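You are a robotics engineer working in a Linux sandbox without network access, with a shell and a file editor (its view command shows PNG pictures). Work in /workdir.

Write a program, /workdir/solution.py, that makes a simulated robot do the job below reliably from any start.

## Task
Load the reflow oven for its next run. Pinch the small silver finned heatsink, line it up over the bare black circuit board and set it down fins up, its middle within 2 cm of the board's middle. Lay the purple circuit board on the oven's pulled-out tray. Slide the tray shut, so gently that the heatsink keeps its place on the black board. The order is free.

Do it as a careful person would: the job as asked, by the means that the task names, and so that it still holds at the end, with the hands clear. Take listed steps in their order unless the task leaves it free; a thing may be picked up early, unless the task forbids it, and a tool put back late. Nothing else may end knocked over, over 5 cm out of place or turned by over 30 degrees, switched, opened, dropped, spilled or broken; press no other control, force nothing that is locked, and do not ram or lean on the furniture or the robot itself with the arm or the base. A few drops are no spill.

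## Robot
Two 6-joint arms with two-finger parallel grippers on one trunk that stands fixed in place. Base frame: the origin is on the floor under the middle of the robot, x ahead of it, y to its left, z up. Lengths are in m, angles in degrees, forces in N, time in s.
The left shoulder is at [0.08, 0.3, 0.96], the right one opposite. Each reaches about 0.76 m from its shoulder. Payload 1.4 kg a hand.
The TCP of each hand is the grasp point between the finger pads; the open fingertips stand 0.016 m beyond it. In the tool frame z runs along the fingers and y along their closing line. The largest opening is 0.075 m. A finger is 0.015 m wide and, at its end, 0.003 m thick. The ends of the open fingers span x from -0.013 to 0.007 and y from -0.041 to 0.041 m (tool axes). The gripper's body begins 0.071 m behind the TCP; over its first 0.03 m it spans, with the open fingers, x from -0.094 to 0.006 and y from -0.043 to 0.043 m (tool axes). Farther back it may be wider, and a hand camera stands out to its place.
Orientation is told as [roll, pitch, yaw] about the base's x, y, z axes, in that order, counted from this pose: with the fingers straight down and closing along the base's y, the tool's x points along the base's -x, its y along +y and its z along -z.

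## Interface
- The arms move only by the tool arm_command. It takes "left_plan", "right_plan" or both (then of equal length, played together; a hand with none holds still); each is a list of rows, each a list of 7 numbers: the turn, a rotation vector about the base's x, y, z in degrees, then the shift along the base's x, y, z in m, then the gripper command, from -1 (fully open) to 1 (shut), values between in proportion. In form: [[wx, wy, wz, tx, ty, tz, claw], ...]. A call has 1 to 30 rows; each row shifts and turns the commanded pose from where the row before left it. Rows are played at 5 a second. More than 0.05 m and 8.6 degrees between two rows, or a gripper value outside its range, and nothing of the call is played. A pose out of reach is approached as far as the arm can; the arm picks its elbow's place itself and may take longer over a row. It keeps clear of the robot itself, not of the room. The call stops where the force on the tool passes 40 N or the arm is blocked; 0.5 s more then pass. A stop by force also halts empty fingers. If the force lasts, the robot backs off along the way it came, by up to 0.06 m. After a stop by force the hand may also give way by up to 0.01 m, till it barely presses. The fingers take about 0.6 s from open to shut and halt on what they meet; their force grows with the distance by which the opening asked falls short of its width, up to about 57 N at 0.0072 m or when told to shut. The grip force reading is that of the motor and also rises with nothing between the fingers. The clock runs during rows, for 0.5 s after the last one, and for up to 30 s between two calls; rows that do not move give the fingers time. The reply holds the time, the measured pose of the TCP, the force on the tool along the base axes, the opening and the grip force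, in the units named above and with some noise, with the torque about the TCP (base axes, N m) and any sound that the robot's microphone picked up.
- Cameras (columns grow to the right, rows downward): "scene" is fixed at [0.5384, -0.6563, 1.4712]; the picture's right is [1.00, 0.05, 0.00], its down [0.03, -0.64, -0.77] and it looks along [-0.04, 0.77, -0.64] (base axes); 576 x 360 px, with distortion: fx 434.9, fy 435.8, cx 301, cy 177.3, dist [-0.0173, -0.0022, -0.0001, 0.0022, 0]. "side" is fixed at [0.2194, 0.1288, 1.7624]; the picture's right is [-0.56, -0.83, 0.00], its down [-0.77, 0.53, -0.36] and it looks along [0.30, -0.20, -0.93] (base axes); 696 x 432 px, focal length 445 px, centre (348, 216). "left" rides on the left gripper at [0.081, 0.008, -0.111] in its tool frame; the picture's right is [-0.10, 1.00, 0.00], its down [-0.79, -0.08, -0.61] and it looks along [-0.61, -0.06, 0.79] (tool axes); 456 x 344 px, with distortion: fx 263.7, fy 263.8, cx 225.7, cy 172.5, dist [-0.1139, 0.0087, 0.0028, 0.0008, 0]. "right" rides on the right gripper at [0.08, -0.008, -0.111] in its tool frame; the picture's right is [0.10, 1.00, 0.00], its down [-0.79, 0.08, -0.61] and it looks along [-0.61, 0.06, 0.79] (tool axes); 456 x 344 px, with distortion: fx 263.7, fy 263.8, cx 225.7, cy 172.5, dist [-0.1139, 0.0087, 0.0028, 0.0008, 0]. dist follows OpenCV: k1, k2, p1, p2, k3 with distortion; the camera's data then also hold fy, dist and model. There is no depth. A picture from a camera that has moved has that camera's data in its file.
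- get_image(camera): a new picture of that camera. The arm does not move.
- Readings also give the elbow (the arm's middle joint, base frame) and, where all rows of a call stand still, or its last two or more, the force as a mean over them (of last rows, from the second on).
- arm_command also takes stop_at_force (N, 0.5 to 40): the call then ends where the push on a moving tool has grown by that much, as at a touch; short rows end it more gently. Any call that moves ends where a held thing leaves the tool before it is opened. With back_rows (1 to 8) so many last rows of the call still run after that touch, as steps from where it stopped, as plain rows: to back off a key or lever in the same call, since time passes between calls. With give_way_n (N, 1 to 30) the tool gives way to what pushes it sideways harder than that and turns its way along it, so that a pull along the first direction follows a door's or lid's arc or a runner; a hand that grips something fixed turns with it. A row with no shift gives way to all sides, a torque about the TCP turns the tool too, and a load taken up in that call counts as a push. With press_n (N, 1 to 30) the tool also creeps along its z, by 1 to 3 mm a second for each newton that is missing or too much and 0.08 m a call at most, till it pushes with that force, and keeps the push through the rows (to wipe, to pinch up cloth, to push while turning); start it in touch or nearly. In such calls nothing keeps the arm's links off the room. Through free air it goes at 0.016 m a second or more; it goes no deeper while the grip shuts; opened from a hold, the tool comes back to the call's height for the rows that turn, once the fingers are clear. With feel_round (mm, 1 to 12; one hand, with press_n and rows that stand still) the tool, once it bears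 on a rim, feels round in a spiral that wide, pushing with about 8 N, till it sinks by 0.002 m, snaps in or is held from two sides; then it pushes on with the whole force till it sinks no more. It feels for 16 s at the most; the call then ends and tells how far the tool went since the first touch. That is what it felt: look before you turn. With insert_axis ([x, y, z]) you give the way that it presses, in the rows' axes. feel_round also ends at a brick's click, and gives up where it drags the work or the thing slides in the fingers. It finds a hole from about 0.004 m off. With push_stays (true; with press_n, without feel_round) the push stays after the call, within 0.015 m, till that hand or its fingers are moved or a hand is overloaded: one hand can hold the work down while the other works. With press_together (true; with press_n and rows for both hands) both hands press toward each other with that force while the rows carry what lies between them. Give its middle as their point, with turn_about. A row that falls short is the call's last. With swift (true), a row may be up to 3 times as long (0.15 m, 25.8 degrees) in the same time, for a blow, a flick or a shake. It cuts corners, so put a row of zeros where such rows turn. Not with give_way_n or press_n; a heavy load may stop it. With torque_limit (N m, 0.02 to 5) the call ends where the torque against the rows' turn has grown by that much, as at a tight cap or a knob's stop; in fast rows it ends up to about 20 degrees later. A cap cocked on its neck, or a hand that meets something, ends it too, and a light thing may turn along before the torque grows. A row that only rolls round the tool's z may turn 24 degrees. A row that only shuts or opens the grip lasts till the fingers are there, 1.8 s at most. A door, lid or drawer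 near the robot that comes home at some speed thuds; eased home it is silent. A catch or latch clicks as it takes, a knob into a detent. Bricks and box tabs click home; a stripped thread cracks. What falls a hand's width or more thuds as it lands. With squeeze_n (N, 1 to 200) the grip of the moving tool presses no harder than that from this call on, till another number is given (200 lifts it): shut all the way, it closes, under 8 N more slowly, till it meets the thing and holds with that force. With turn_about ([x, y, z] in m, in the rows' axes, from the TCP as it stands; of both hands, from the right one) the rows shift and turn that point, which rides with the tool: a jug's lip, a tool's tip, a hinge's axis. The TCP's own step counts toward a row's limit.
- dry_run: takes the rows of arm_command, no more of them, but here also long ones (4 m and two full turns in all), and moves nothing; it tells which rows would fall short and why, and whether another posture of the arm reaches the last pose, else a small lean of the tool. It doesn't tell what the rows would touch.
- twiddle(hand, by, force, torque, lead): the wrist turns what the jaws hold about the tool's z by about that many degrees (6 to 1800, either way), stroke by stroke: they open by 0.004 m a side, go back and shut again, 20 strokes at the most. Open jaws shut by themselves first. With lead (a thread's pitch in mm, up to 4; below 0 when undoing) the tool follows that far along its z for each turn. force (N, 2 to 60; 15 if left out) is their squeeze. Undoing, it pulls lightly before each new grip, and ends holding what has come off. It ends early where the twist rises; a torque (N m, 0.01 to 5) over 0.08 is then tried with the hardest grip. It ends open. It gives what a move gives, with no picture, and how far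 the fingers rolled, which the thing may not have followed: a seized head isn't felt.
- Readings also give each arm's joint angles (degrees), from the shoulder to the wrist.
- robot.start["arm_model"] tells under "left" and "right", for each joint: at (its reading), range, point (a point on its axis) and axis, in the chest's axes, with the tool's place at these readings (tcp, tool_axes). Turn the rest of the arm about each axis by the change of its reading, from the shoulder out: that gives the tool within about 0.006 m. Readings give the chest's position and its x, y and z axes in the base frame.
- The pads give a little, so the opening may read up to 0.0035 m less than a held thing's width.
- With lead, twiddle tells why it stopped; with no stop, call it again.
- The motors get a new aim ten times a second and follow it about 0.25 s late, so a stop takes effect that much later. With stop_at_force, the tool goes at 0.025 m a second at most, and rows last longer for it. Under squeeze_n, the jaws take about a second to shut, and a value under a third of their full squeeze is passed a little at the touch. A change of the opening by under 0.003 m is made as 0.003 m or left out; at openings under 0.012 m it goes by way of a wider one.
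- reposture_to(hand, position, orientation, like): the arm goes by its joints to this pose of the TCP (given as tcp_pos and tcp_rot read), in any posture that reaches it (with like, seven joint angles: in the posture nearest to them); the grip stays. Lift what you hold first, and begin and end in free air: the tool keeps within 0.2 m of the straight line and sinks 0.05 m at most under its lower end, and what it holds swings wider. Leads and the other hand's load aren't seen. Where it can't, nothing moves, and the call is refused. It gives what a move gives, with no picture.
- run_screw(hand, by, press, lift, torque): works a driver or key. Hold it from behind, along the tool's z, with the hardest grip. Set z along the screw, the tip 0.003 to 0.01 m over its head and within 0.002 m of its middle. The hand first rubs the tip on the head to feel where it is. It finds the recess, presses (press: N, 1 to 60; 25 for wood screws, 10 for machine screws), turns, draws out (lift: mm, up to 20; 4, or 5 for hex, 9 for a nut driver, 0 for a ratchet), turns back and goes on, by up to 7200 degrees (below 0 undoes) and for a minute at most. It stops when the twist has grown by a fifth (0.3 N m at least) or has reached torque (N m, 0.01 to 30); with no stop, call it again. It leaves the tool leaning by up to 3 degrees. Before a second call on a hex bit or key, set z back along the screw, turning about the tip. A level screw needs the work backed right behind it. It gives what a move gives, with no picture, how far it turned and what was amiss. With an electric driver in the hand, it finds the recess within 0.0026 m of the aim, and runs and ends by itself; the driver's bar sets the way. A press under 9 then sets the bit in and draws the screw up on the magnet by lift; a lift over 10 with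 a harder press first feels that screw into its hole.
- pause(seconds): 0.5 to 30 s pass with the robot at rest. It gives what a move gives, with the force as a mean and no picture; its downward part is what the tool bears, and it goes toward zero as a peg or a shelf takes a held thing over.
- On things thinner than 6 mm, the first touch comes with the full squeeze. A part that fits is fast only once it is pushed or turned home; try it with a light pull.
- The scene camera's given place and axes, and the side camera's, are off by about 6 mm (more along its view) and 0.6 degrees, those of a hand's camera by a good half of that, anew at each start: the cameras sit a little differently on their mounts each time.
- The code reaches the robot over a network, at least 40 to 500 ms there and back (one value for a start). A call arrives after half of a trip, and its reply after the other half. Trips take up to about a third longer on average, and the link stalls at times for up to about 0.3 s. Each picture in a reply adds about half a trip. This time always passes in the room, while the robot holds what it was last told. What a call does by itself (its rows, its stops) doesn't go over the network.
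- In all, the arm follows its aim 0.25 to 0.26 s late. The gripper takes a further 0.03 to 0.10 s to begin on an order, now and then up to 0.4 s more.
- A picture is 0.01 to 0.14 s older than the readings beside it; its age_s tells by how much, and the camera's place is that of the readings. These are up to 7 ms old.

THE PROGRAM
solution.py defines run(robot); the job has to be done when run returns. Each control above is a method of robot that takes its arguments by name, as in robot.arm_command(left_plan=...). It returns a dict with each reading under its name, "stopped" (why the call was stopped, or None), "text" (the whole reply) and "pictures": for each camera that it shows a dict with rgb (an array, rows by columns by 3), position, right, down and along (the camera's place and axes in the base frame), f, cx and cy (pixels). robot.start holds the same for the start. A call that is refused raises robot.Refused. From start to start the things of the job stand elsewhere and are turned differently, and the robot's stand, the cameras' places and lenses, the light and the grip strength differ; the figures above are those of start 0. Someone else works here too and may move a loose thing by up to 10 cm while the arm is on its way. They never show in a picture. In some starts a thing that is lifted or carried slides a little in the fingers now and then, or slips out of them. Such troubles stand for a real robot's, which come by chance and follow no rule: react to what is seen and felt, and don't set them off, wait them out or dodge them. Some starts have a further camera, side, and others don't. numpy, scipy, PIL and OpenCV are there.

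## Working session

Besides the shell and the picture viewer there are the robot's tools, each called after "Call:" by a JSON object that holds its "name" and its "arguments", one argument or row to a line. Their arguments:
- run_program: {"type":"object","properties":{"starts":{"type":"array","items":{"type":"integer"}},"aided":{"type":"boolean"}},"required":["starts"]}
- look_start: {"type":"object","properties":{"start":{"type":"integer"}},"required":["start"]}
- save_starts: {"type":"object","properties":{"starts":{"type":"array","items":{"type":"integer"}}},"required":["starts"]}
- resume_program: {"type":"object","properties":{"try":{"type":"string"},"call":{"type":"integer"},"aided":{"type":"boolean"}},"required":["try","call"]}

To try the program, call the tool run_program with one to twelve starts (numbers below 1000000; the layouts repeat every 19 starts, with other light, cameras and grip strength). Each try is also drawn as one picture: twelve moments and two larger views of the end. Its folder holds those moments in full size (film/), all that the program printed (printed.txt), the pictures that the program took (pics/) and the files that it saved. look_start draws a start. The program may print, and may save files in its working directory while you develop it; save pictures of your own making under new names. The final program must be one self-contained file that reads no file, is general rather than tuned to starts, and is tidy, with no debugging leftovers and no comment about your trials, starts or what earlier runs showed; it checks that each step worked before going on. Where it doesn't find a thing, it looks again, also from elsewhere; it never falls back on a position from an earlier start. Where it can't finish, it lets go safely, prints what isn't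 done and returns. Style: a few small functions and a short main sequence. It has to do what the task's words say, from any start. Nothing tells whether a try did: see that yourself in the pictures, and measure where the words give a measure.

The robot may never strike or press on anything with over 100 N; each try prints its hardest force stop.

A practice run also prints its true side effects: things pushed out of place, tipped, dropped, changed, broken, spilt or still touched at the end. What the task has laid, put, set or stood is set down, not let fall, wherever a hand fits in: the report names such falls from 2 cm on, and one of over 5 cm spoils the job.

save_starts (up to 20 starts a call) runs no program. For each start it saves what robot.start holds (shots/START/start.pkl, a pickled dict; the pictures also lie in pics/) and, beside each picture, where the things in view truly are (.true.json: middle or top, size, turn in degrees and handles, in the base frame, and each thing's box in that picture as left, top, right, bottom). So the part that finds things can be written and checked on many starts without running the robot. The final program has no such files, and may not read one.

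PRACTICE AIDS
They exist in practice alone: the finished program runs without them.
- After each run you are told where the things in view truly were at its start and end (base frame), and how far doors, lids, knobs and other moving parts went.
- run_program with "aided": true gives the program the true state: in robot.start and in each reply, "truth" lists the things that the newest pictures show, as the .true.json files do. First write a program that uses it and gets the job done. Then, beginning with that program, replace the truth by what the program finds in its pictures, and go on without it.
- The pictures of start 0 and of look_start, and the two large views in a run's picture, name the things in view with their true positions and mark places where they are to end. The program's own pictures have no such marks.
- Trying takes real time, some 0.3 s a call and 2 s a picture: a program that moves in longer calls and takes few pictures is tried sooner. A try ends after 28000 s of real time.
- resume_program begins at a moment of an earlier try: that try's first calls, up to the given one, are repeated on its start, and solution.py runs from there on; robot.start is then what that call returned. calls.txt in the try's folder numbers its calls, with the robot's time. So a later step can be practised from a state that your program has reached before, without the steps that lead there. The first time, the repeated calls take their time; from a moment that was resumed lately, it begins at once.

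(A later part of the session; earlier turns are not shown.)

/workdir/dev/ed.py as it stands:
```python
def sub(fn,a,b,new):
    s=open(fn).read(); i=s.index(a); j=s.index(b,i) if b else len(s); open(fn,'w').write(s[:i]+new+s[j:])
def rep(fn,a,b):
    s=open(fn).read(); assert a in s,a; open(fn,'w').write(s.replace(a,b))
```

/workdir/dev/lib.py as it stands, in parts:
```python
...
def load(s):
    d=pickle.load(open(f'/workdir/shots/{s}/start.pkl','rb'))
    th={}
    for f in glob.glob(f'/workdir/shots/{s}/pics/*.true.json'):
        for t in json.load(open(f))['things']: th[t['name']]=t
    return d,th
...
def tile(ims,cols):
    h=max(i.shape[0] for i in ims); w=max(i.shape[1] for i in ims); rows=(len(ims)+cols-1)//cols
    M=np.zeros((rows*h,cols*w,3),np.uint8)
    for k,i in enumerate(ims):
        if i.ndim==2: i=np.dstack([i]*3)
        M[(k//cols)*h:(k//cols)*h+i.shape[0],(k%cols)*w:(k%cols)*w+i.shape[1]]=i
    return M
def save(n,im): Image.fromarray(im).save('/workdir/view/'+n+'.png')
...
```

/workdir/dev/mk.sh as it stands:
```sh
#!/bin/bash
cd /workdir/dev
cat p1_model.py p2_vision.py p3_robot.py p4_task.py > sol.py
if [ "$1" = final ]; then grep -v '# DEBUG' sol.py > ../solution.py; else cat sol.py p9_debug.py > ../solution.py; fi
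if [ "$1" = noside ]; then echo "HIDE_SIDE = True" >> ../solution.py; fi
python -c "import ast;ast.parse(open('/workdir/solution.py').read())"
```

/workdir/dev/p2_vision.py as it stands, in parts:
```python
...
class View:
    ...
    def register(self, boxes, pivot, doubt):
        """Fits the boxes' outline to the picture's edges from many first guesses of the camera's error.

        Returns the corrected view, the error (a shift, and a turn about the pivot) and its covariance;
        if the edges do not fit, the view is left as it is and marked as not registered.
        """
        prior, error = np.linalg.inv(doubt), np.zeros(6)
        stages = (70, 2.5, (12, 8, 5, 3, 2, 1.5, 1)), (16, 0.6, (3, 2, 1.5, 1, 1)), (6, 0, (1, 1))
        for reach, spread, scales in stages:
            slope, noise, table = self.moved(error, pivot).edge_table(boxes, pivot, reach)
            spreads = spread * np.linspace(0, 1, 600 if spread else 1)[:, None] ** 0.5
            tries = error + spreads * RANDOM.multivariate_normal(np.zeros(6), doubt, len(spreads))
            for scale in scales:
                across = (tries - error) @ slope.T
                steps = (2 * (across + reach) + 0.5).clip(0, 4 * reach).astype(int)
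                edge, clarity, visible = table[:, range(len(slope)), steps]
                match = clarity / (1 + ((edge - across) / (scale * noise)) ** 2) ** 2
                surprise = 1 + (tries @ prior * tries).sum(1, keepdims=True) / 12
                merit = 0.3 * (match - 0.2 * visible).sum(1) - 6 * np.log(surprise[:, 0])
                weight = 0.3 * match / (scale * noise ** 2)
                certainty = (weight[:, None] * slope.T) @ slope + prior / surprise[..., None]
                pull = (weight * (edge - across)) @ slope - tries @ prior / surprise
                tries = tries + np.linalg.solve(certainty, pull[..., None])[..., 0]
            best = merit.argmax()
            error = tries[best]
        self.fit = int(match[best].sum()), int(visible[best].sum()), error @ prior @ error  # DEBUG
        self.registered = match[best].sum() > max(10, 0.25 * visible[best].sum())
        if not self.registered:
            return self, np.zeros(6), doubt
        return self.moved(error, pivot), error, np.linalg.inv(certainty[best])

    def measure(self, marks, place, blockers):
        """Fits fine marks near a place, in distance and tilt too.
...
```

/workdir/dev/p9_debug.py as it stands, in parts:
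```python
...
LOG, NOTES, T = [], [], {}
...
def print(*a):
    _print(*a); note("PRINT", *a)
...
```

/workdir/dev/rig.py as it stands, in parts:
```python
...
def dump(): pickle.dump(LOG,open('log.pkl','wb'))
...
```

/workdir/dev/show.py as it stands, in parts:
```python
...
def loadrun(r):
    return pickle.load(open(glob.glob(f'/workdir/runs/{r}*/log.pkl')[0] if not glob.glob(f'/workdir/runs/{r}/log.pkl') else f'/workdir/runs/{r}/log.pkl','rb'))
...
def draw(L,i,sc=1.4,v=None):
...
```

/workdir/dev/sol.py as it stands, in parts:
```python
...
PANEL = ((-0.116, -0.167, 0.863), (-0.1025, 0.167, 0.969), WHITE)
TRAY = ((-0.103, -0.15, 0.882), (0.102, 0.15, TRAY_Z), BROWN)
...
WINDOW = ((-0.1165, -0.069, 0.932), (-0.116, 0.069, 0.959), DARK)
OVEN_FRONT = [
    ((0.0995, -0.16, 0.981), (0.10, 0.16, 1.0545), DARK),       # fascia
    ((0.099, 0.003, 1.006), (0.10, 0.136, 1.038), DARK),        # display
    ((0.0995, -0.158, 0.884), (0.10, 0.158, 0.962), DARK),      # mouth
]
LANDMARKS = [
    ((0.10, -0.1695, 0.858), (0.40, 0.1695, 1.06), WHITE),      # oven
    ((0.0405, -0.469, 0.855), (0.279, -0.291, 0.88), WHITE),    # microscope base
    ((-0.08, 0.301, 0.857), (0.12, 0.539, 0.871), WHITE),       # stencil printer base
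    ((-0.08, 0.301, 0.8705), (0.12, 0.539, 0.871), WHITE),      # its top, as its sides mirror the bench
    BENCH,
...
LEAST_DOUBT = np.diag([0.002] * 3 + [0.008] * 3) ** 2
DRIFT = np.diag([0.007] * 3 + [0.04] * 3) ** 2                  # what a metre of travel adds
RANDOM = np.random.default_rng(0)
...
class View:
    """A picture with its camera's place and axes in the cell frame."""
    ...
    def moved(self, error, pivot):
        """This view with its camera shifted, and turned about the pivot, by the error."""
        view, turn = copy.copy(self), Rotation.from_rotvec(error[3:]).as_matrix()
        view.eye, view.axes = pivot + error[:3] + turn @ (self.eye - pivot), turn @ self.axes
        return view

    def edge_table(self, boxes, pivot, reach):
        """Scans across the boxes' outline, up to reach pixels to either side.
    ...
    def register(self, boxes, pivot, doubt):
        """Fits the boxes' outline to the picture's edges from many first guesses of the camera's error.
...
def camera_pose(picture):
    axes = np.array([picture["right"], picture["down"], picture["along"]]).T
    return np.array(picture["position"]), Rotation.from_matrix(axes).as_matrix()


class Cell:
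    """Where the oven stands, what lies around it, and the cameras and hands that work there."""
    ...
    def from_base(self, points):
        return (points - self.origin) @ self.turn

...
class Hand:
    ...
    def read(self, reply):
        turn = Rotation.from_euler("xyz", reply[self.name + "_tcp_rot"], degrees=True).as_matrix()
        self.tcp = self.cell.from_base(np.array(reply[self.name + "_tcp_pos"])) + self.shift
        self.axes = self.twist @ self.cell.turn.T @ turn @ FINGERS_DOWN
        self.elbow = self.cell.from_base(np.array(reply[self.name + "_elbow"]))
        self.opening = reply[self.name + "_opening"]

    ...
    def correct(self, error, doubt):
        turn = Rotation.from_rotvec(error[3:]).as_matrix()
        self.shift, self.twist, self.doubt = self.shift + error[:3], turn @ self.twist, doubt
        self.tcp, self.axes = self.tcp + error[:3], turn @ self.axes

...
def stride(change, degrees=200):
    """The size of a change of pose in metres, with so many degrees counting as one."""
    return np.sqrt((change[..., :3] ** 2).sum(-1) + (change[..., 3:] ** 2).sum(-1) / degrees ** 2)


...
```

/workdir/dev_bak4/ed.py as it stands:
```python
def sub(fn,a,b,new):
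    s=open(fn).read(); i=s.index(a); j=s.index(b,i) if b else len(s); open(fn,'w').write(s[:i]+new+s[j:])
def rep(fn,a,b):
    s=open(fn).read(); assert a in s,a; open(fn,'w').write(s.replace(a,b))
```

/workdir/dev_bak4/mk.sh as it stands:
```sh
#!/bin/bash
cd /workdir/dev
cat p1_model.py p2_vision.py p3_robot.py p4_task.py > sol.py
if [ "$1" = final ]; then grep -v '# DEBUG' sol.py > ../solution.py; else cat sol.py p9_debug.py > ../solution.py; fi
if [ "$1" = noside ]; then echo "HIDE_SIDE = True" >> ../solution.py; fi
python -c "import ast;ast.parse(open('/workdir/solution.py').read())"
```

```bash
cd /workdir/dev && head -48 ../runs/036_start404/notes.txt | cut -c1-200; for r in 029_start214 030_start309; do echo $r; grep -m3 -B1 "measure purpl" ../runs/$r/notes.txt | cut -c1-200; done
```

```text
[1]   search cell 2 views [590 -45   0][-2] q0.50 next0.37 
[6] travel left [-321  365 1050][ 0 20  0] off [-3  0 -3][ 0 -1  0] least 33
[9] travel right [-300 -295 1050][ 0 20  0] off [-1  1 -3][0 0 0] least 57
[10]   reg True 182 / 363 chi14 [ 36   6 -27] [ 2.4 -4.7 -3. ] sd [0.8 1.5 1.8]
[11]   reg True 198 / 329 chi3 [-3 14  0] [ 1.6 -2.6 -3.2] sd [1.2 2.5 1.9]
[12]   reg True 156 / 273 chi25 [ -4 -14  13] [-0.7 -0.2 -2.4] sd [2.6 3.6 4. ]
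[13]   reg True 210 / 273 chi11 [ 0 -3 -2] [ 0.2 -0.1 -1.8] sd [2.7 3.  1.7]
[13]   search ? 4 views [-3 -2  0][0] q0.83 next0.27 
[13]   search purpl 4 views [-22 190 850][-139] q0.80 next0.27 true [-22 190 857][-139]
[13]   search heats 4 views [ 46   2 888][56] q0.67 next0.46 true [   4 -350  861][-85]
[13]   search heats 4 views [   4 -352  850][92] q0.85 next0.48 true [   4 -350  861][-85]
[13]   search black 4 views [ 43  -6 886][158] q0.90 next0.27 true [ 43  -6 887][158]
[13] plan left purple board free head 90 [  9.762   0.001  30.943   0.301  -0.026   0.074 -47.383   7.364   0.867   0.412] cost 2.00 gaps 14 13
[16] travel left [-24 237 934][-40  33   0] off [ 3 -1  4][0 1 0] least 42
[17]   reg True 110 / 318 chi40 [-4  2 30] [-2.9  0.3  0.8] sd [0.9 0.5 0.8]
[17]   measure purpl True q0.92 dep41 d25 moved [-2  2  4] [-1.6 -0. ] [  5 191 850][-138] true [-22 190 857][-139]
[18] opening left 32 -> 32
[21] travel left [ 17 232 910][-38  31   0] off [ 2 -1  2][0 1 0] least 31
[22]   reg True 119 / 210 chi3 [ 2 -3 -1] [ 0.5  1.2 -0.6] sd [2.  0.3 0.5]
[22]   measure purpl True q0.92 dep39 d19 moved [-2  1  3] [-1.  1.] [  5 191 850][-139] true [-22 190 857][-139]
[33] creep left (0, 0, -1) off [1 0 0][0 0 0] wound 0
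[37] creep left (0, 0, -1) off [1 0 2][0 0 0] wound 6
[38] lower left [ 26 223 870][-39  31   0] off [1 0 1][0 0 0]
[39] opening left 0 -> 7
[43] creep left (0, 0, 1) off [-2  1  0][ 0 -1  0] wound 5
[48] lift [ 18 252 917][-39  30   0] [  0 221 850][-139] true [-24 216 901][-130]
[60] PRINT Looking again: the left hand was held up on its way.
[66] travel left [ 13 262 910][-39  31   0] off [ 1 -1  2][0 0 0] least 9
[71] creep left (0, 0, -1) off [-1  0  0][0 0 0] wound 0
[74] creep left (0, 0, -1) off [ 1  0 18][0 0 0] wound 10
[75] lower left [ 21 253 870][-39  31   0] off [0 0 4][0 0 0]
[76] opening left 28 -> 28
[79] creep left (0, 0, 1) off [-1  0  1][0 0 0] wound 0
[82] opening left 75 -> 75
[87] travel left [-321  365 1050][ 0 20  0] off [-1  0 -5][ 1 -1  0] least 35
[88]   reg True 188 / 333 chi5 [-14   8  -2] [ 1.4 -0.5 -0.7] sd [1.1 2.1 1.6]
[89]   reg True 199 / 330 chi0 [0 0 0] [ 0. -0.  0.] sd [0.9 1.9 1.5]
[91]   search ? 4 views [-3 -1  0][0] q0.84 next0.26 
[91]   search purpl 4 views [-20 218 850][-130] q0.81 next0.31 true [-20 218 857][-129]
[91]   search heats 4 views [ 46   2 888][56] q0.67 next0.46 true [   4 -350  861][-85]
[91]   search heats 4 views [   4 -352  850][91] q0.85 next0.49 true [   4 -350  861][-85]
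[91]   search black 4 views [ 43  -6 886][158] q0.90 next0.27 true [ 43  -6 887][158]
[91] plan left purple board free head 90 [  9.763   0.002  33.49    0.19   -0.025   0.076 -47.785   4.027  -0.309   0.827] cost 2.36 gaps 14 13
[94] travel left [-32 253 938][-32  32   0] off [-1  0  1][0 0 0] least 45
[95]   reg True 158 / 284 chi11 [-13  -4   5] [-2.3  0.1  0.7] sd [0.5 0.4 0.9]
[95]   measure purpl True q0.92 dep39 d22 moved [ 1  0 -1] [-1.4  0.8] [-20 218 850][-129] true [-20 218 857][-129]
[96] opening left 32 -> 33
[99] travel left [-12 259 910][-29  33   0] off [1 0 0][0 0 0] least 29
029_start214
[15]   reg True 90 / 261 chi9 [ 6 -8 11] [-0.6 -0.   0.9] sd [1.  0.9 1. ]
[15]   measure purpl True q0.91 dep40 d22 moved [-3 -1 -3] [-1.3  1.3] [-10 191 850][-140] true [-22 190 857][-139]
--
[20]   reg True 88 / 196 chi4 [-3 -4  1] [ 0.9  0.1 -0.9] sd [2.3 0.4 0.8]
[20]   measure purpl True q0.89 dep35 d20 moved [ 2 -1 -3] [0.1 0.7] [-10 191 850][-139] true [-22 190 857][-139]
030_start309
[16]   reg True 133 / 286 chi3 [ 3 -3  1] [-0.9 -2.2  0.6] sd [0.7 0.6 1. ]
[16]   measure purpl True q0.92 dep36 d21 moved [-2 -1 -4] [-0.1  0.1] [ -7 191 850][-139] true [-22 190 857][-139]
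--
[20]   reg True 144 / 227 chi6 [-5 -1 -1] [-0.   1.4 -0.9] sd [2.  0.3 0.7]
[20]   measure purpl True q0.89 dep36 d19 moved [ 5 -1 -2] [0.2 1.1] [ -9 190 850][-139] true [-22 190 857][-139]
```

```bash
cd /workdir/dev && python show.py 036_start404:17,22 029_start214:15 030_start309:16; sed -n '49,110p' ../runs/036_start404/notes.txt | grep -v "search heats\|creep\|opening" | cut -c1-170; cat reg.py
```

```text
[100]   reg True 160 / 238 chi4 [-1 -6  2] [ 0.6  0.5 -0.4] sd [2.  0.3 0.6]
[100]   measure purpl False q0.30 [-20 218 850][-129] true [ -5 143 857][-127]
[101] plan left purple board free head 90 [ 11.742   0.002  35.4     0.24   -0.02    0.078 -48.075   3.293   1.627   0.997] cost 2.61 gaps 14 13
[105] travel left [-56 258 952][-21  32   0] off [-1 -1 -2][0 0 0] least 37
[106]   reg True 184 / 316 chi3 [1 3 2] [ 0.8 -0.3  0.4] sd [0.6 0.3 0.7]
[106]   measure purpl False q0.28 [-20 218 850][-129] true [ -5 143 857][-127]
[106] PRINT Looking again: the purple board is not where it seemed to be.
[109] travel left [-321  365 1050][ 0 20  0] off [-4 -2 -4][ 1 -1  0] least 57
[110]   reg True 183 / 338 chi6 [ 9  0 -5] [ 0.9 -0.3 -0.2] sd [1.2 1.8 1.9]
[111]   reg True 194 / 330 chi0 [0 0 0] [-0. -0. -0.] sd [0.9 1.8 1.5]
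[113]   search ? 4 views [-3 -2  0][0] q0.85 next0.25 
[113]   search purpl 4 views [ -5 143 850][-127] q0.37 next0.21 true [ -5 143 857][-127]
[118] travel left [-46 229 935][14 29  0] off [1 0 0][0 0 0] least 32
[119]   reg True 118 / 209 chi5 [-6 -5 -6] [-1.3  0.2  0.2] sd [1.4 0.6 0.5]
[119]   search purpl 1 views [-11 143 850][-127] q0.43 next0.34 true [ -5 143 857][-127]
[119]   measure purpl False q0.26 [-20 218 850][-129] true [ -5 143 857][-127]
[119]   measure purpl True q0.84 dep38 d23 moved [-5  0  9] [ 0.7 -0.2] [ -4 141 850][-127] true [ -5 143 857][-127]
[119]   search black 4 views [ 43  -6 886][158] q0.90 next0.26 true [ 43  -6 887][158]
[119] plan left purple board TUG head 0 [ -0.      0.026 -34.932  52.11    0.   ] cost 0.63 gaps 9 [ 0 45]
[125] travel left [ -3 186 930][-35  39   0] off [ 2  1 -1][0 0 0] least 26
[126]   reg True 134 / 264 chi6 [-7  2  6] [ 0.9 -1.4  0.9] sd [0.4 0.5 0.4]
[126]   measure purpl True q0.86 dep34 d20 moved [ 1 -2 -3] [ 0.5 -0.8] [ -4 141 850][-127] true [ -5 143 857][-127]
[131] travel left [-27 204 894][-35  52   0] off [0 3 1][0 0 0] least 24
[132]   reg True 164 / 295 chi4 [0 5 2] [-0.7  1.2  0.3] sd [0.3 0.4 0.4]
[132]   measure purpl False q0.55 [ -4 141 850][-127] true [ -5 143 857][-127]
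[133] plan left purple board TUG head 0 [ -0.      0.026 -35.575  52.412   0.   ] cost 0.62 gaps 9 [ 0 45]
[140] travel left [  2 209 937][-56  44   0] off [0 0 0][0 0 0] least 22
[141]   reg True 151 / 264 chi2 [ 0  3 -1] [ 0.4 -0.2 -0.7] sd [1.1 1.3 0.9]
[141]   measure purpl True q0.77 dep29 d22 moved [ 3 -6 -5] [0.  0.3] [ -6 143 850][-127] true [ -5 143 857][-127]
[147] travel left [-29 206 894][-36  52   0] off [0 0 0][0 0 0] least 23
[148]   reg True 164 / 297 chi3 [-1  0  5] [-0.6  0.3  0.2] sd [0.3 0.4 0.4]
[148]   measure purpl False q0.60 [ -6 143 850][-127] true [ -5 143 857][-127]
[183] drawn [ -6 188 850][-127] true [ -3 184 857][-126]
[190] travel left [-321  365 1050][ 0 20  0] off [-4 -2 -5][ 0 -1  0] least 20
[191]   reg True 194 / 337 chi9 [14  8 -6] [ 2.  -0.2 -1. ] sd [1.2 1.4 2. ]
[192]   reg True 198 / 329 chi0 [0 0 0] [-0. -0. -0.] sd [0.9 1.8 1.4]
[194]   search ? 4 views [-3 -1  0][0] q0.86 next0.26 
[194]   search purpl 4 views [ -3 184 850][-126] q0.82 next0.00 true [ -3 184 857][-126]
[194]   search black 4 views [ 43  -6 886][158] q0.90 next0.26 true [ 43  -6 887][158]
[194] plan left purple board free head 90 [  9.779   0.001  38.561   0.502  -0.025   0.076 -50.241   1.867  -0.197   0.627] cost 2.03 gaps 13 13
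[199] travel left [-20 222 928][-16  29   0] off [ 1 -1  2][0 0 0] least 27
[200]   reg True 165 / 354 chi10 [-10 -12   4] [-0.9  0.4  0.2] sd [0.4 0.4 0.5]
[200]   measure purpl True q0.92 dep41 d21 moved [ 1 -1 -3] [0.2 0.7] [ -3 185 850][-126] true [ -3 184 857][-126]
[203] travel left [ -7 233 910][-26  39   0] off [-2  0  7][ 2  0 -1] least 36
[204]   reg True 143 / 256 chi2 [-1 -1  2] [ 0.   0.8 -0.3] sd [1.4 0.3 0.4]
[204]   measure purpl True q0.87 dep32 d19 moved [ 1 -1 -2] [-0.   0.7] [ -3 185 850][-127] true [ -3 184 857][-126]
"""replays logged runs: landmark-only registration, graded by the fine fit at the true places"""
from tm import *
import sol
from multiprocessing import Pool
class Fake:
    def __init__(s,L): s.start=L['log'][0][2]; s.reply=None
    def get_image(s,camera): return s.reply
def replay(r):
    L=loadrun(r); TT=truths(L); rb=Fake(L); o,turn=L['origin']
    cell=Cell(rb,np.r_[o,np.degrees(np.arctan2(turn[1,0],turn[0,0]))]); t0=None
    for t in L['log'][0][2]['truth']:
        if t['name']=='reflow oven tray': t0=np.array(t['top'])*[1,1,0]
    H={h.name:h for h in cell.hands}
    for i,(n,kw,rep) in enumerate(L['log']):
        if n=='arm_command':
            for h in cell.hands:
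                b=h.pose; h.read(rep); h.doubt=h.doubt+DRIFT*stride(h.pose-b)
        if n=='get_image' and kw['camera'] in H and i in L['views']:
            h=H[kw['camera']]; rb.reply=rep; cell.slid=L['views'][i][3]; h.load=NO_LOAD
            held=None
            for k,p in TT[i].items():
                if p[2]>0.893 or (p[2]>0.858 and abs(p[1])>.16):
                    if np.linalg.norm(p[:3]-h.tcp)<.08: held=k; h.load=(parts[k].points(p)-h.tcp)@h.axes*1.15
            v=h.look(); v.rgb=rep['pictures'][kw['camera']]['rgb']; v.cam=kw['camera']; v.slid=cell.slid
            yield i,h,v,{k:p for k,p in TT[i].items() if k!=held},L
def grade(r):
    out=[]
    for i,h,v,T,L in replay(r):
        for k,tr in T.items():
            P=parts[k]; d=np.linalg.norm(tr[:3]-v.eye)
            if d>.3 or v.slid>0: continue
            if k=='black board' and np.linalg.norm(T.get('heatsink',np.zeros(3))[:2]-tr[:2])<.04: continue
            m,t,q=v.measure(P.details,tr,FIX)
            if q==0: continue
            e=(m-tr[:3]-[0,0,P.details[0][0]])*1e3; s=(m-v.eye)/np.linalg.norm(m-v.eye); a=np.cross(s,[0,0,1]); a/=np.linalg.norm(a); u=np.cross(a,s)
            out.append((r,i,k,q,np.degrees(np.arcsin(-s[2])),d,e,np.array([e@a,e@u,e@s]),np.degrees(t),v.fit,v.registered,np.sqrt(np.diag(h.doubt))[:3]*1e3))
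    return out
if __name__=='__main__':
    runs=[os.path.basename(p) for a in sys.argv[2:] for p in sorted(glob.glob('/workdir/runs/'+a+'*'))]
    with Pool(2) as p: R=sum(p.map(grade,runs),[])
    for r,i,k,q,dep,d,e,es,t,fit,ok,sd in R:
        if sys.argv[1]=='v' or (sys.argv[1]=='b' and (abs(es[:2]).max()>4 or abs(es[2])>9) and q>.65 and d<.25): print(r[2:3]+r[9:],i+1,k[:4],f'q{q:.2f} dep{dep:.0f} d{d*100:.0f}',e,es,t,fit[0],fit[1],sd,'' if ok else 'UNREG')
    for k in parts:
        A=[x for x in R if x[2]==k and x[5]<.25 and x[4]>22]
        E=np.array([np.r_[x[7],x[8]] for x in A if x[3]>.65]); np.set_printoptions(precision=1); n=np.linalg.norm(E[:,:3],axis=1)
        print(k,len(E),'mean',E.mean(0),'sd',E.std(0),'pct',np.percentile(n,[50,90,100]),'lost',[(x[0][2]+x[0][9:],x[1]+1) for x in A if x[3]<=.65])
```

View /workdir/view/a.png

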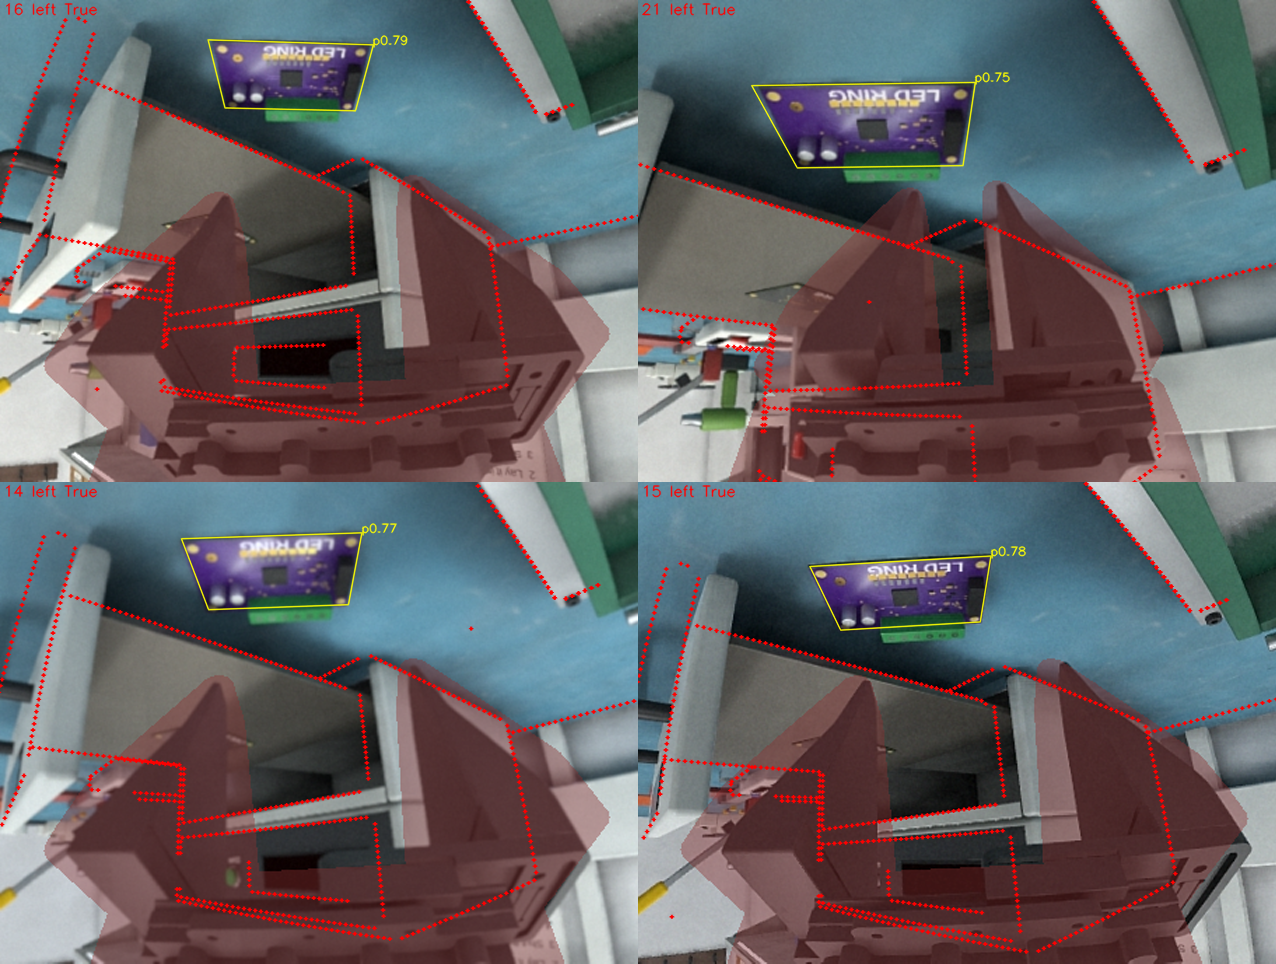

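```bash
cd /workdir/dev && time python reg.py b 029 030 031 036 2>&1 | cut -c1-170
```

```text
9206 99 heat q1.00 dep40 d22 [-5. -4.  4.] [ 4.  0. -6.] [1. 0. 1.] 103 177 [1. 1. 1.] 
9206 180 purp q0.84 dep44 d24 [-1.  3.  7.] [-3.  5. -5.] [ 1. -0.  0.] 211 304 [0. 1. 1.] 
9212 22 purp q0.76 dep25 d17 [ 3. -1.  5.] [ 2.  5. -0.] [1. 0. 1.] 127 237 [1. 0. 1.] 
9212 83 blac q1.00 dep37 d11 [-8.  3.  5.] [ 5. -0. -9.] [0. 1. 1.] 92 165 [2. 1. 0.] 
9212 125 heat q1.00 dep40 d22 [ 1. -1.  4.] [-0.  4. -1.] [0. 1. 0.] 90 137 [1. 1. 1.] 
9213 185 heat q1.00 dep38 d21 [-2. -5.  1.] [ 5. -0. -2.] [ 0. -0.  1.] 101 168 [1. 2. 1.] 
9213 188 heat q0.96 dep29 d19 [-3. -5.  1.] [ 5. -0. -3.] [ 0. -0.  0.] 108 176 [2. 2. 1.] 
9214 137 blac q0.95 dep30 d25 [ 1. -7.  4.] [ 7.  2. -5.] [-0. -0. -1.] 209 398 [0. 2. 0.] 
9214 137 purp q0.67 dep31 d25 [ -2. -11.   6.] [  3.  -0. -12.] [ 1. -1. -1.] 209 398 [0. 2. 0.] 
9217 24 purp q0.82 dep43 d19 [-5.  5.  3.] [ 4. -2. -6.] [ 1. -1. -1.] 145 251 [2. 1. 1.] 
9217 156 purp q0.90 dep40 d22 [-5. 11.  9.] [ -6.   0. -14.] [-1.  0. -1.] 201 353 [0. 2. 0.] 
0300 17 purp q0.87 dep37 d23 [ 6. -3. -2.] [6. 1. 4.] [-2. -1. -2.] 166 299 [1. 1. 1.] 
0301 79 heat q1.00 dep39 d21 [ 8.  6. -2.] [-7.  2.  6.] [ 0.  1. -1.] 90 167 [2. 2. 2.] 
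0303 445 purp q0.78 dep43 d22 [-4.  6.  9.] [ -5.   3. -10.] [1. 0. 1.] 255 422 [0. 1. 0.] 
0306 18 purp q0.89 dep41 d20 [  6.  -2. -13.] [ 5. -8. 10.] [-1. -1. -1.] 75 117 [1. 1. 2.] 
0306 23 purp q0.97 dep46 d20 [-4. -4. -7.] [-4. -8.  2.] [-0.  0. -0.] 103 154 [1. 1. 1.] 
0308 70 blac q0.99 dep32 d23 [-4.  2.  6.] [-4.  4. -4.] [1. 0. 0.] 201 291 [1. 1. 1.] 
0308 102 heat q1.00 dep46 d19 [1. 4. 2.] [-5.  1. -2.] [-0.  1. -1.] 85 152 [1. 2. 1.] 
0309 16 purp q0.91 dep36 d21 [13.  1.  3.] [-11.   6.   4.] [-1.  0. -0.] 140 295 [1. 1. 1.] 
0309 20 purp q0.87 dep36 d19 [7. 1. 2.] [-7.  3.  1.] [ 0.  1. -0.] 141 225 [2. 0. 1.] 
1303 178 purp q0.76 dep44 d23 [-4.  3.  9.] [ -1.   3. -10.] [-0.  1. -0.] 274 440 [0. 1. 1.] 
1312 146 purp q0.82 dep43 d22 [-4. 10.  9.] [ -6.   1. -13.] [ 1.  1. -0.] 254 415 [0. 1. 0.] 
1314 18 purp q0.97 dep41 d21 [8. 1. 3.] [-3.  7.  4.] [-1.  1. -0.] 113 217 [1. 1. 1.] 
1316 17 purp q0.85 dep45 d21 [ 6. -2. -8.] [ 4. -3.  8.] [-1.  1.  0.] 156 265 [1. 0. 1.] 
1316 20 purp q0.96 dep38 d20 [ 8. -2. -8.] [ 5. -3. 10.] [-0.  0.  1.] 138 224 [1. 0. 1.] 
1316 117 blac q0.93 dep28 d22 [-2. -0.  6.] [-1.  5. -5.] [-1.  2. -0.] 124 274 [0. 1. 1.] 
1316 120 blac q0.94 dep24 d21 [-2.  0.  6.] [-1.  5. -4.] [-0.  2. -0.] 119 254 [1. 1. 1.] 
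1317 33 purp q0.66 dep24 d22 [-6. -1.  3.] [ 5.  2. -3.] [-2. -0. -1.] 143 243 [1. 0. 0.] 
1318 15 purp q0.83 dep35 d21 [ 9. -4. -3.] [5. 2. 9.] [ 2. -2.  1.] 189 327 [1. 1. 1.] 
1318 20 purp q0.69 dep27 d15 [17. -5. -1.] [ 8.  6. 15.] [0. 2. 0.] 114 260 [3. 2. 1.] 
1320 85 heat q1.00 dep38 d21 [ 5.  3. -0.] [-5.  2.  3.] [ 0.  1. -1.] 95 169 [2. 2. 2.] 
1320 178 purp q0.79 dep40 d25 [0. 2. 6.] [-2.  5. -4.] [ 0. -1.  1.] 205 306 [0. 1. 1.] 
6404 119 purp q0.84 dep38 d23 [ 5. -2. -9.] [ 1. -4. 10.] [ 1. -0. -0.] 119 209 [1. 1. 1.] 
heatsink 96 mean [-0.5  1.5 -0.7  0.  -0.1 -0. ] sd [1.7 1.2 2.5 0.5 0.6 0.5] pct [3.  5.5 9.8] lost []
black board 27 mean [-0.1  2.3 -2.9  0.  -0.  -0.1] sd [2.2 1.1 2.1 0.4 0.9 0.5] pct [4.1 6.9 9.9] lost []
purple board 114 mean [-0.1  1.4 -1.5 -0.1 -0.1 -0.1] sd [2.4 2.  4.6 0.8 0.8 0.7] pct [ 3.7  9.6 17.9] lost [('1317', 59)]
real	4m33.170s
user	8m30.114s
sys	0m17.567s
```

```bash
cd /workdir/dev && cat > reg2.py <<'E'
"""registration variants on logged looks, with the priors that the logged run had"""
import lib, sys, pickle, glob, os, time
import sol
from sol import *
from show import loadrun
from multiprocessing import Pool
class Fake:
    def __init__(s,L): s.start=L['log'][0][2]
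def cases(r):
    L=loadrun(r); o,turn=L['origin']; cell=Cell(Fake(L),np.r_[o,np.degrees(np.arctan2(turn[1,0],turn[0,0]))]); H={h.name:h for h in cell.hands}; out=[]
    for i,(n,kw,rep) in enumerate(L['log']):
        if n=='arm_command':
            for h in cell.hands:
                b=h.pose; h.read(rep); h.doubt=h.doubt+DRIFT*stride(h.pose-b)
        if n=='get_image' and kw['camera'] in H and i in L['views']:
            h=H[kw['camera']]; pic=rep['pictures'][h.name]; e1,a1,free,slid,ok=L['views'][i]
            eye,axes=camera_pose(pic); lever=cell.from_base(eye)+h.shift-h.tcp
            e0,a0=h.tcp+h.twist@lever,h.twist@cell.turn.T@axes
            R=a1@a0.T; err=np.r_[e1-h.tcp-R@(e0-h.tcp),Rotation.from_matrix(R).as_rotvec()]
            out.append(dict(id=f'{r[1:3]}_{r[9:]}:{i+1}',pic=pic,eye=e0,axes=a0,free=free,slid=slid,pivot=h.tcp,doubt=h.doubt+LEAST_DOUBT,logged=err,park=h.tcp[2]>1.03))
            h.correct(err,np.diag([.001]*3+[.004]*3)**2)
    return out
def view(c):
    v=View(c['pic'],c['eye'],c['axes']); v.free=np.unpackbits(c['free'])[:v.free.size].reshape(v.free.shape).astype(np.float32); return v
def boxes(c):
    st=[c['slid'],0,0]; return LANDMARKS+OVEN_FRONT+[(np.add(l,st),np.add(h,st),t) for l,h,t in(PANEL,TRAY,WINDOW)]
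def merit(c,v,e):
    slope,noise,table=v.moved(e,c['pivot']).edge_table(boxes(c),c['pivot'],6); edge,cl,vis=table[:,:,12]
    m=cl/(1+(edge/noise)**2)**2; return .3*(m-.2*vis).sum()-6*np.log(1+e@np.linalg.inv(c['doubt'])@e/12)
def one(k):
    c=C[k]; v=view(c); out=[]; t0=time.process_time()
    for s in range(N):
        sol.RANDOM=np.random.default_rng(s+k); e=v.register(boxes(c),c['pivot'],c['doubt'])[1]; out.append((merit(c,v,e),e))
    return c['id'],out,(merit(c,v,c['logged']),c['logged']),(time.process_time()-t0)/N
if __name__=='__main__':
    if sys.argv[1]=='make':
        runs=[os.path.basename(p) for a in sys.argv[2:] for p in sorted(glob.glob('/workdir/runs/'+a+'*'))]
        C=[]
        for r in runs:
            cs=cases(r); C+=[c for j,c in enumerate(cs) if not c['park'] or j<2][:12]
        pickle.dump(C,open('/tmp/regcases.pkl','wb')); print(len(C))
    else:
        C=pickle.load(open('/tmp/regcases.pkl','rb')); N=1
        DB=pickle.load(open('/tmp/regdb.pkl','rb')) if os.path.exists('/tmp/regdb.pkl') else {}
        if sys.argv[1]!='show':
            with Pool(2) as p: R=p.map(one,range(len(C)))
            DB[sys.argv[1]]={i:o for i,o,_,_ in R}; DB['logged']={i:[l] for i,_,l,_ in R}; pickle.dump(DB,open('/tmp/regdb.pkl','wb')); print('cpu',np.mean([r[3] for r in R]))
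        for name,D in DB.items():
            bad=[]
            for i,o in D.items():
                bm,be=max((x for d in DB.values() for x in d.get(i,[])),key=lambda x:x[0])
                bad+=[f'{i}/{np.linalg.norm(e[:3]-be[:3])*1e3:.0f}mm/{m:.0f}<{bm:.0f}' for m,e in o if np.linalg.norm(e[:3]-be[:3])>.005 and bm-m>1]
            print(name,len(bad),' '.join(bad) if name in sys.argv[1:] else '')
E
python reg2.py make 028 029 030 031 036; time python reg2.py base logged
```

```text
524
cpu 0.6513710597080153
base 6 28_201:163/12mm/22<29 28_204:27/18mm/10<13 29_215:13/6mm/35<37 30_306:11/14mm/36<39 30_309:9/19mm/34<37 30_310:147/13mm/34<41
logged 31 28_200:18/13mm/12<15 28_202:21/6mm/25<27 28_204:8/11mm/36<38 28_204:22/13mm/24<29 28_205:10/11mm/38<43 28_206:17/12mm/17<19 28_207:39/11mm/12<13 28_207:43/12mm/16<24 29_211:11/8mm/35<39 29_212:12/12mm/34<39 29_212:22/19mm/6<11 29_213:55/8mm/23<25 29_213:74/12mm/21<25 29_213:123/9mm/17<21 29_214:9/16mm/32<33 29_214:15/19mm/13<34 29_215:12/12mm/37<40 29_215:174/5mm/40<41 30_300:10/5mm/36<40 30_302:10/10mm/50<57 30_306:18/24mm/11<12 30_309:16/17mm/21<30 30_310:14/20mm/31<37 31_312:11/8mm/36<38 31_314:22/10mm/13<17 31_316:20/10mm/26<28 31_318:9/10mm/36<37 31_318:20/7mm/16<18 31_319:17/5mm/32<33 36_404:10/47mm/30<36 36_404:17/21mm/4<7
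real	2m55.780s
user	5m41.608s
sys	0m2.656s
```

```bash
cd /workdir/dev && python - <<'E'
from ed import *
sub('p2_vision.py','        prior, error = np.linalg.inv(doubt), np.zeros(6)','            for scale in scales:','''        prior, error, spread = np.linalg.inv(doubt), np.zeros(6), doubt
        slides = np.kron(np.eye(6)[:3], np.linspace(-0.04, 0.04, 21)[:, None])      # along the boxes' edges
        stages = ((70, 2.5, (12, 8, 5, 3, 2, 1.5, 1)), (70, 15, (4, 3, 2, 1.5, 1)), (40, 10, (3, 2, 1.5, 1, 1)),
                  (6, 0, (1, 1)))
        for reach, daring, scales in stages:
            slope, noise, table = self.moved(error, pivot).edge_table(boxes, pivot, reach)
            guesses = np.linspace(0, 1, 400)[:, None] ** 0.5 * RANDOM.multivariate_normal(np.zeros(6), spread, 400)
            tries = error + np.vstack([daring * guesses, slides]) if daring else error[None]
''')
rep('p2_vision.py','''            error = tries[best]
''','''            error, spread = tries[best], np.linalg.inv(certainty[best])
''')
rep('p2_vision.py','error, np.linalg.inv(certainty[best])\n\n    def measure','error, spread\n\n    def measure')
E
./mk.sh; time python reg2.py v1 base
```

```text
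cpu 0.9385822632041988
base 10 28_201:163/12mm/22<29 28_204:27/18mm/10<13 28_209:9/7mm/32<33 29_214:20/16mm/19<25 29_215:13/6mm/35<38 29_217:12/8mm/34<37 30_306:11/14mm/36<39 30_309:9/19mm/34<37 30_309:20/10mm/24<28 30_310:147/13mm/34<41
logged 35 
v1 7 28_200:11/17mm/33<35 29_212:22/19mm/8<11 30_300:11/9mm/36<38 30_305:114/8mm/16<19 31_316:17/8mm/28<29 31_319:22/6mm/15<17 31_320:85/11mm/16<17
real	4m28.827s
user	8m10.958s
sys	0m3.868s
```

```bash
cd /workdir/dev && cat > reg3.py <<'E'
import reg2
from reg2 import *
reg2.C=C=pickle.load(open('/tmp/regcases.pkl','rb')); reg2.N=5
DB=pickle.load(open('/tmp/regdb.pkl','rb'))
if not os.path.exists('/tmp/reghard.pkl'):
    hard=[]
    for k,c in enumerate(C):
        A=[x for d in DB.values() for x in d[c['id']]]; bm,be=max(A,key=lambda x:x[0])
        if any(np.linalg.norm(e[:3]-be[:3])>.005 and bm-m>1 for m,e in A): hard.append(k)
    pickle.dump((hard,{}),open('/tmp/reghard.pkl','wb'))
hard,H=pickle.load(open('/tmp/reghard.pkl','rb'))
if sys.argv[1]=='base':
    import sol_final1; sol.View.register=type(sol.View.register)(sol_final1.View.register.__code__,sol.__dict__)
with Pool(2) as p: R=p.map(one,hard)
H[sys.argv[1]]={i:o for i,o,_,_ in R}; pickle.dump((hard,H),open('/tmp/reghard.pkl','wb')); print('cpu',np.mean([r[3] for r in R]))
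for name,D in H.items():
    bad=[];n=0
    for i,o in D.items():
        bm,be=max((x for d in [*DB.values(),*H.values()] for x in d[i]),key=lambda x:x[0])
        b=[(np.linalg.norm(e[:3]-be[:3])*1e3,m) for m,e in o if np.linalg.norm(e[:3]-be[:3])>.005 and bm-m>1]; n+=len(b)
        if b: bad.append(f'{i}x{len(b)}/{max(b)[0]:.0f}mm/{max(b)[1]:.0f}<{bm:.0f}')
    print(name,n,'of',5*len(D),' '.join(bad) if name==sys.argv[1] else '')
E
python reg3.py base; python reg3.py v1
```

```text
cpu 0.7391490165333335
base 63 of 240 28_200:11x3/14mm/34<37 28_200:18x3/11mm/15<16 28_201:163x2/12mm/22<30 28_204:27x1/18mm/10<14 28_209:9x4/9mm/32<33 29_211:11x3/8mm/35<39 29_212:12x2/29mm/34<39 29_212:22x4/19mm/9<11 29_214:9x2/17mm/32<34 29_214:20x3/16mm/19<25 29_215:13x1/6mm/35<38 29_217:12x4/34mm/34<37 30_300:10x1/6mm/37<40 30_300:11x1/8mm/37<38 30_300:190x2/5mm/43<45 30_306:11x3/14mm/36<39 30_306:18x4/24mm/11<12 30_309:9x1/19mm/34<37 30_309:16x4/17mm/21<32 30_309:20x5/10mm/24<28 30_310:147x3/13mm/33<41 31_312:11x2/8mm/35<38 31_318:9x2/9mm/33<37 36_404:17x3/34mm/2<7
cpu 0.8890487512708333
base 69 of 240 
v1 39 of 240 28_200:11x5/14mm/34<37 28_204:27x1/18mm/13<14 28_206:17x2/11mm/19<20 29_212:22x3/27mm/8<12 29_217:12x3/9mm/36<37 29_218:10x1/6mm/37<40 30_300:11x2/9mm/37<38 30_305:114x2/8mm/16<19 30_306:18x1/24mm/11<12 30_309:9x3/9mm/37<39 30_309:20x1/12mm/25<29 31_312:11x1/34mm/35<38 31_316:17x4/8mm/28<29 31_319:17x1/5mm/32<33 31_319:22x2/5mm/15<17 31_320:85x4/11mm/16<17 36_404:17x3/53mm/7<27
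```

```bash
cd /workdir/dev && python - <<'E'
from ed import *
sub('p2_vision.py','        prior, error, spread = np.linalg.inv(doubt)','            for scale in scales:','''        prior, error, spread = np.linalg.inv(doubt), np.zeros(6), doubt
        slides = np.kron(np.eye(6)[:3], np.linspace(-0.04, 0.04, 21)[:, None])      # along the boxes' edges
        coarse, fine = (12, 8, 5, 3, 2, 1.5, 1), (4, 3, 2, 1.5, 1, 1)
        for reach, daring, scales in (90, 4, coarse), (70, 20, coarse[1:]), (50, 15, fine), (30, 8, fine), (6, 0, [1]):
            slope, noise, table = self.moved(error, pivot).edge_table(boxes, pivot, reach)
            guesses = np.linspace(0, 1, 400)[:, None] * RANDOM.multivariate_normal(np.zeros(6), spread, 400)
            tries = error + np.vstack([daring * guesses, slides]) if daring else error[None]
''')
E
./mk.sh; python reg3.py v2
```

```text
cpu 1.2158932752375
base 69 of 240 
v1 39 of 240 
v2 32 of 240 28_200:11x3/14mm/35<37 28_204:27x1/5mm/10<14 28_206:17x1/11mm/18<20 28_209:9x1/8mm/32<33 29_212:22x3/26mm/8<12 29_214:9x1/17mm/33<34 29_217:12x3/8mm/35<37 30_300:11x2/9mm/37<38 30_305:114x1/7mm/17<19 30_306:18x1/24mm/11<12 30_309:9x5/9mm/36<39 30_309:16x4/14mm/22<35 30_310:14x1/6mm/37<38 31_316:17x1/8mm/28<29 31_320:85x3/12mm/16<18 36_404:17x1/26mm/15<31
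```

```bash
cd /workdir/dev && python - <<'E'
from ed import *
sub('p2_vision.py','        prior, error, spread = np.linalg.inv(doubt)','            for scale in scales:','''        prior, error, spread = np.linalg.inv(doubt), np.zeros(6), doubt / 25
        for reach, roughest, count in (90, 12, 500), (70, 4, 500), (70, 6, 400), (50, 3, 400), (6, 1, 1):
            slope, noise, table = self.moved(error, pivot).edge_table(boxes, pivot, reach)
            slides = np.eye(6)[RANDOM.integers(0, 3, count)] * RANDOM.normal(0, 0.02, (count, 1))
            guesses = 20 * RANDOM.multivariate_normal(np.zeros(6), spread, count) * RANDOM.random((count, 1))
            tries = error + np.vstack([np.zeros(6), (guesses + slides * RANDOM.integers(0, 2, (count, 1)))[1:]])
            scales = [scale for scale in (12, 8, 6, 4, 3, 2, 1.5, 1, 1) if scale <= roughest]
''')
E
./mk.sh; python reg3.py v3
```

```text
cpu 1.4061451448541666
base 70 of 240 
v1 40 of 240 
v2 35 of 240 
v3 40 of 240 28_200:11x1/14mm/34<37 28_204:27x1/18mm/12<14 28_206:17x1/11mm/19<20 28_209:9x3/8mm/32<34 29_212:22x1/26mm/8<12 29_214:9x3/17mm/32<34 29_217:12x5/34mm/35<37 30_300:11x3/9mm/37<38 30_306:11x1/14mm/36<39 30_306:18x2/24mm/11<12 30_309:9x5/9mm/37<39 30_309:16x2/14mm/22<36 30_310:14x1/6mm/37<38 31_312:11x1/35mm/35<38 31_316:17x2/8mm/28<29 31_318:9x1/10mm/34<38 31_319:17x1/5mm/31<33 31_319:22x1/10mm/16<17 31_320:85x3/11mm/16<18 36_404:17x2/60mm/4<31
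```

```bash
cd /workdir/dev && cat > reg4.py <<'E'
from reg2 import *
from show import draw
C={c['id']:c for c in pickle.load(open('/tmp/regcases.pkl','rb'))}; DB=pickle.load(open('/tmp/regdb.pkl','rb')); H=pickle.load(open('/tmp/reghard.pkl','rb'))[1]
ims=[]
for i in sys.argv[1:]:
    c=C[i]; A=sorted((x for d in [*DB.values(),*H.values()] for x in d[i]),key=lambda x:-x[0]); b=A[0]; w=max(A,key=lambda x:np.linalg.norm(x[1][:3]-b[1][:3]))
    for m,e in (b,w):
        v=view(c).moved(e,c['pivot']); v.rgb=c['pic']['rgb']; v.slid=c['slid']; v.cam=f'{i} m{m:.0f}'; ims.append(draw({'searches':[]},0,1.4,v)); print(i,round(m),np.round(e[:3]*1e3),np.degrees(e[3:]).round(1),np.sqrt(np.diag(c['doubt'])).round(3))
lib.save('a',lib.tile(ims,2))
E
python reg4.py 30_309:16 31_312:11
```

```text
30_309:16 36 [-14.  -3.  -1.] [-2.  -2.4  0.7] [0.005 0.005 0.005 0.027 0.027 0.027]
30_309:16 21 [ 3. -3.  1.] [-0.9 -2.2  0.6] [0.005 0.005 0.005 0.027 0.027 0.027]
31_312:11 38 [9. 9. 6.] [ 2.2 -2.5 -0.4] [0.015 0.015 0.015 0.054 0.054 0.054]
31_312:11 35 [ 24.   0. -24.] [ 2.2 -3.2 -0.4] [0.015 0.015 0.015 0.054 0.054 0.054]
```

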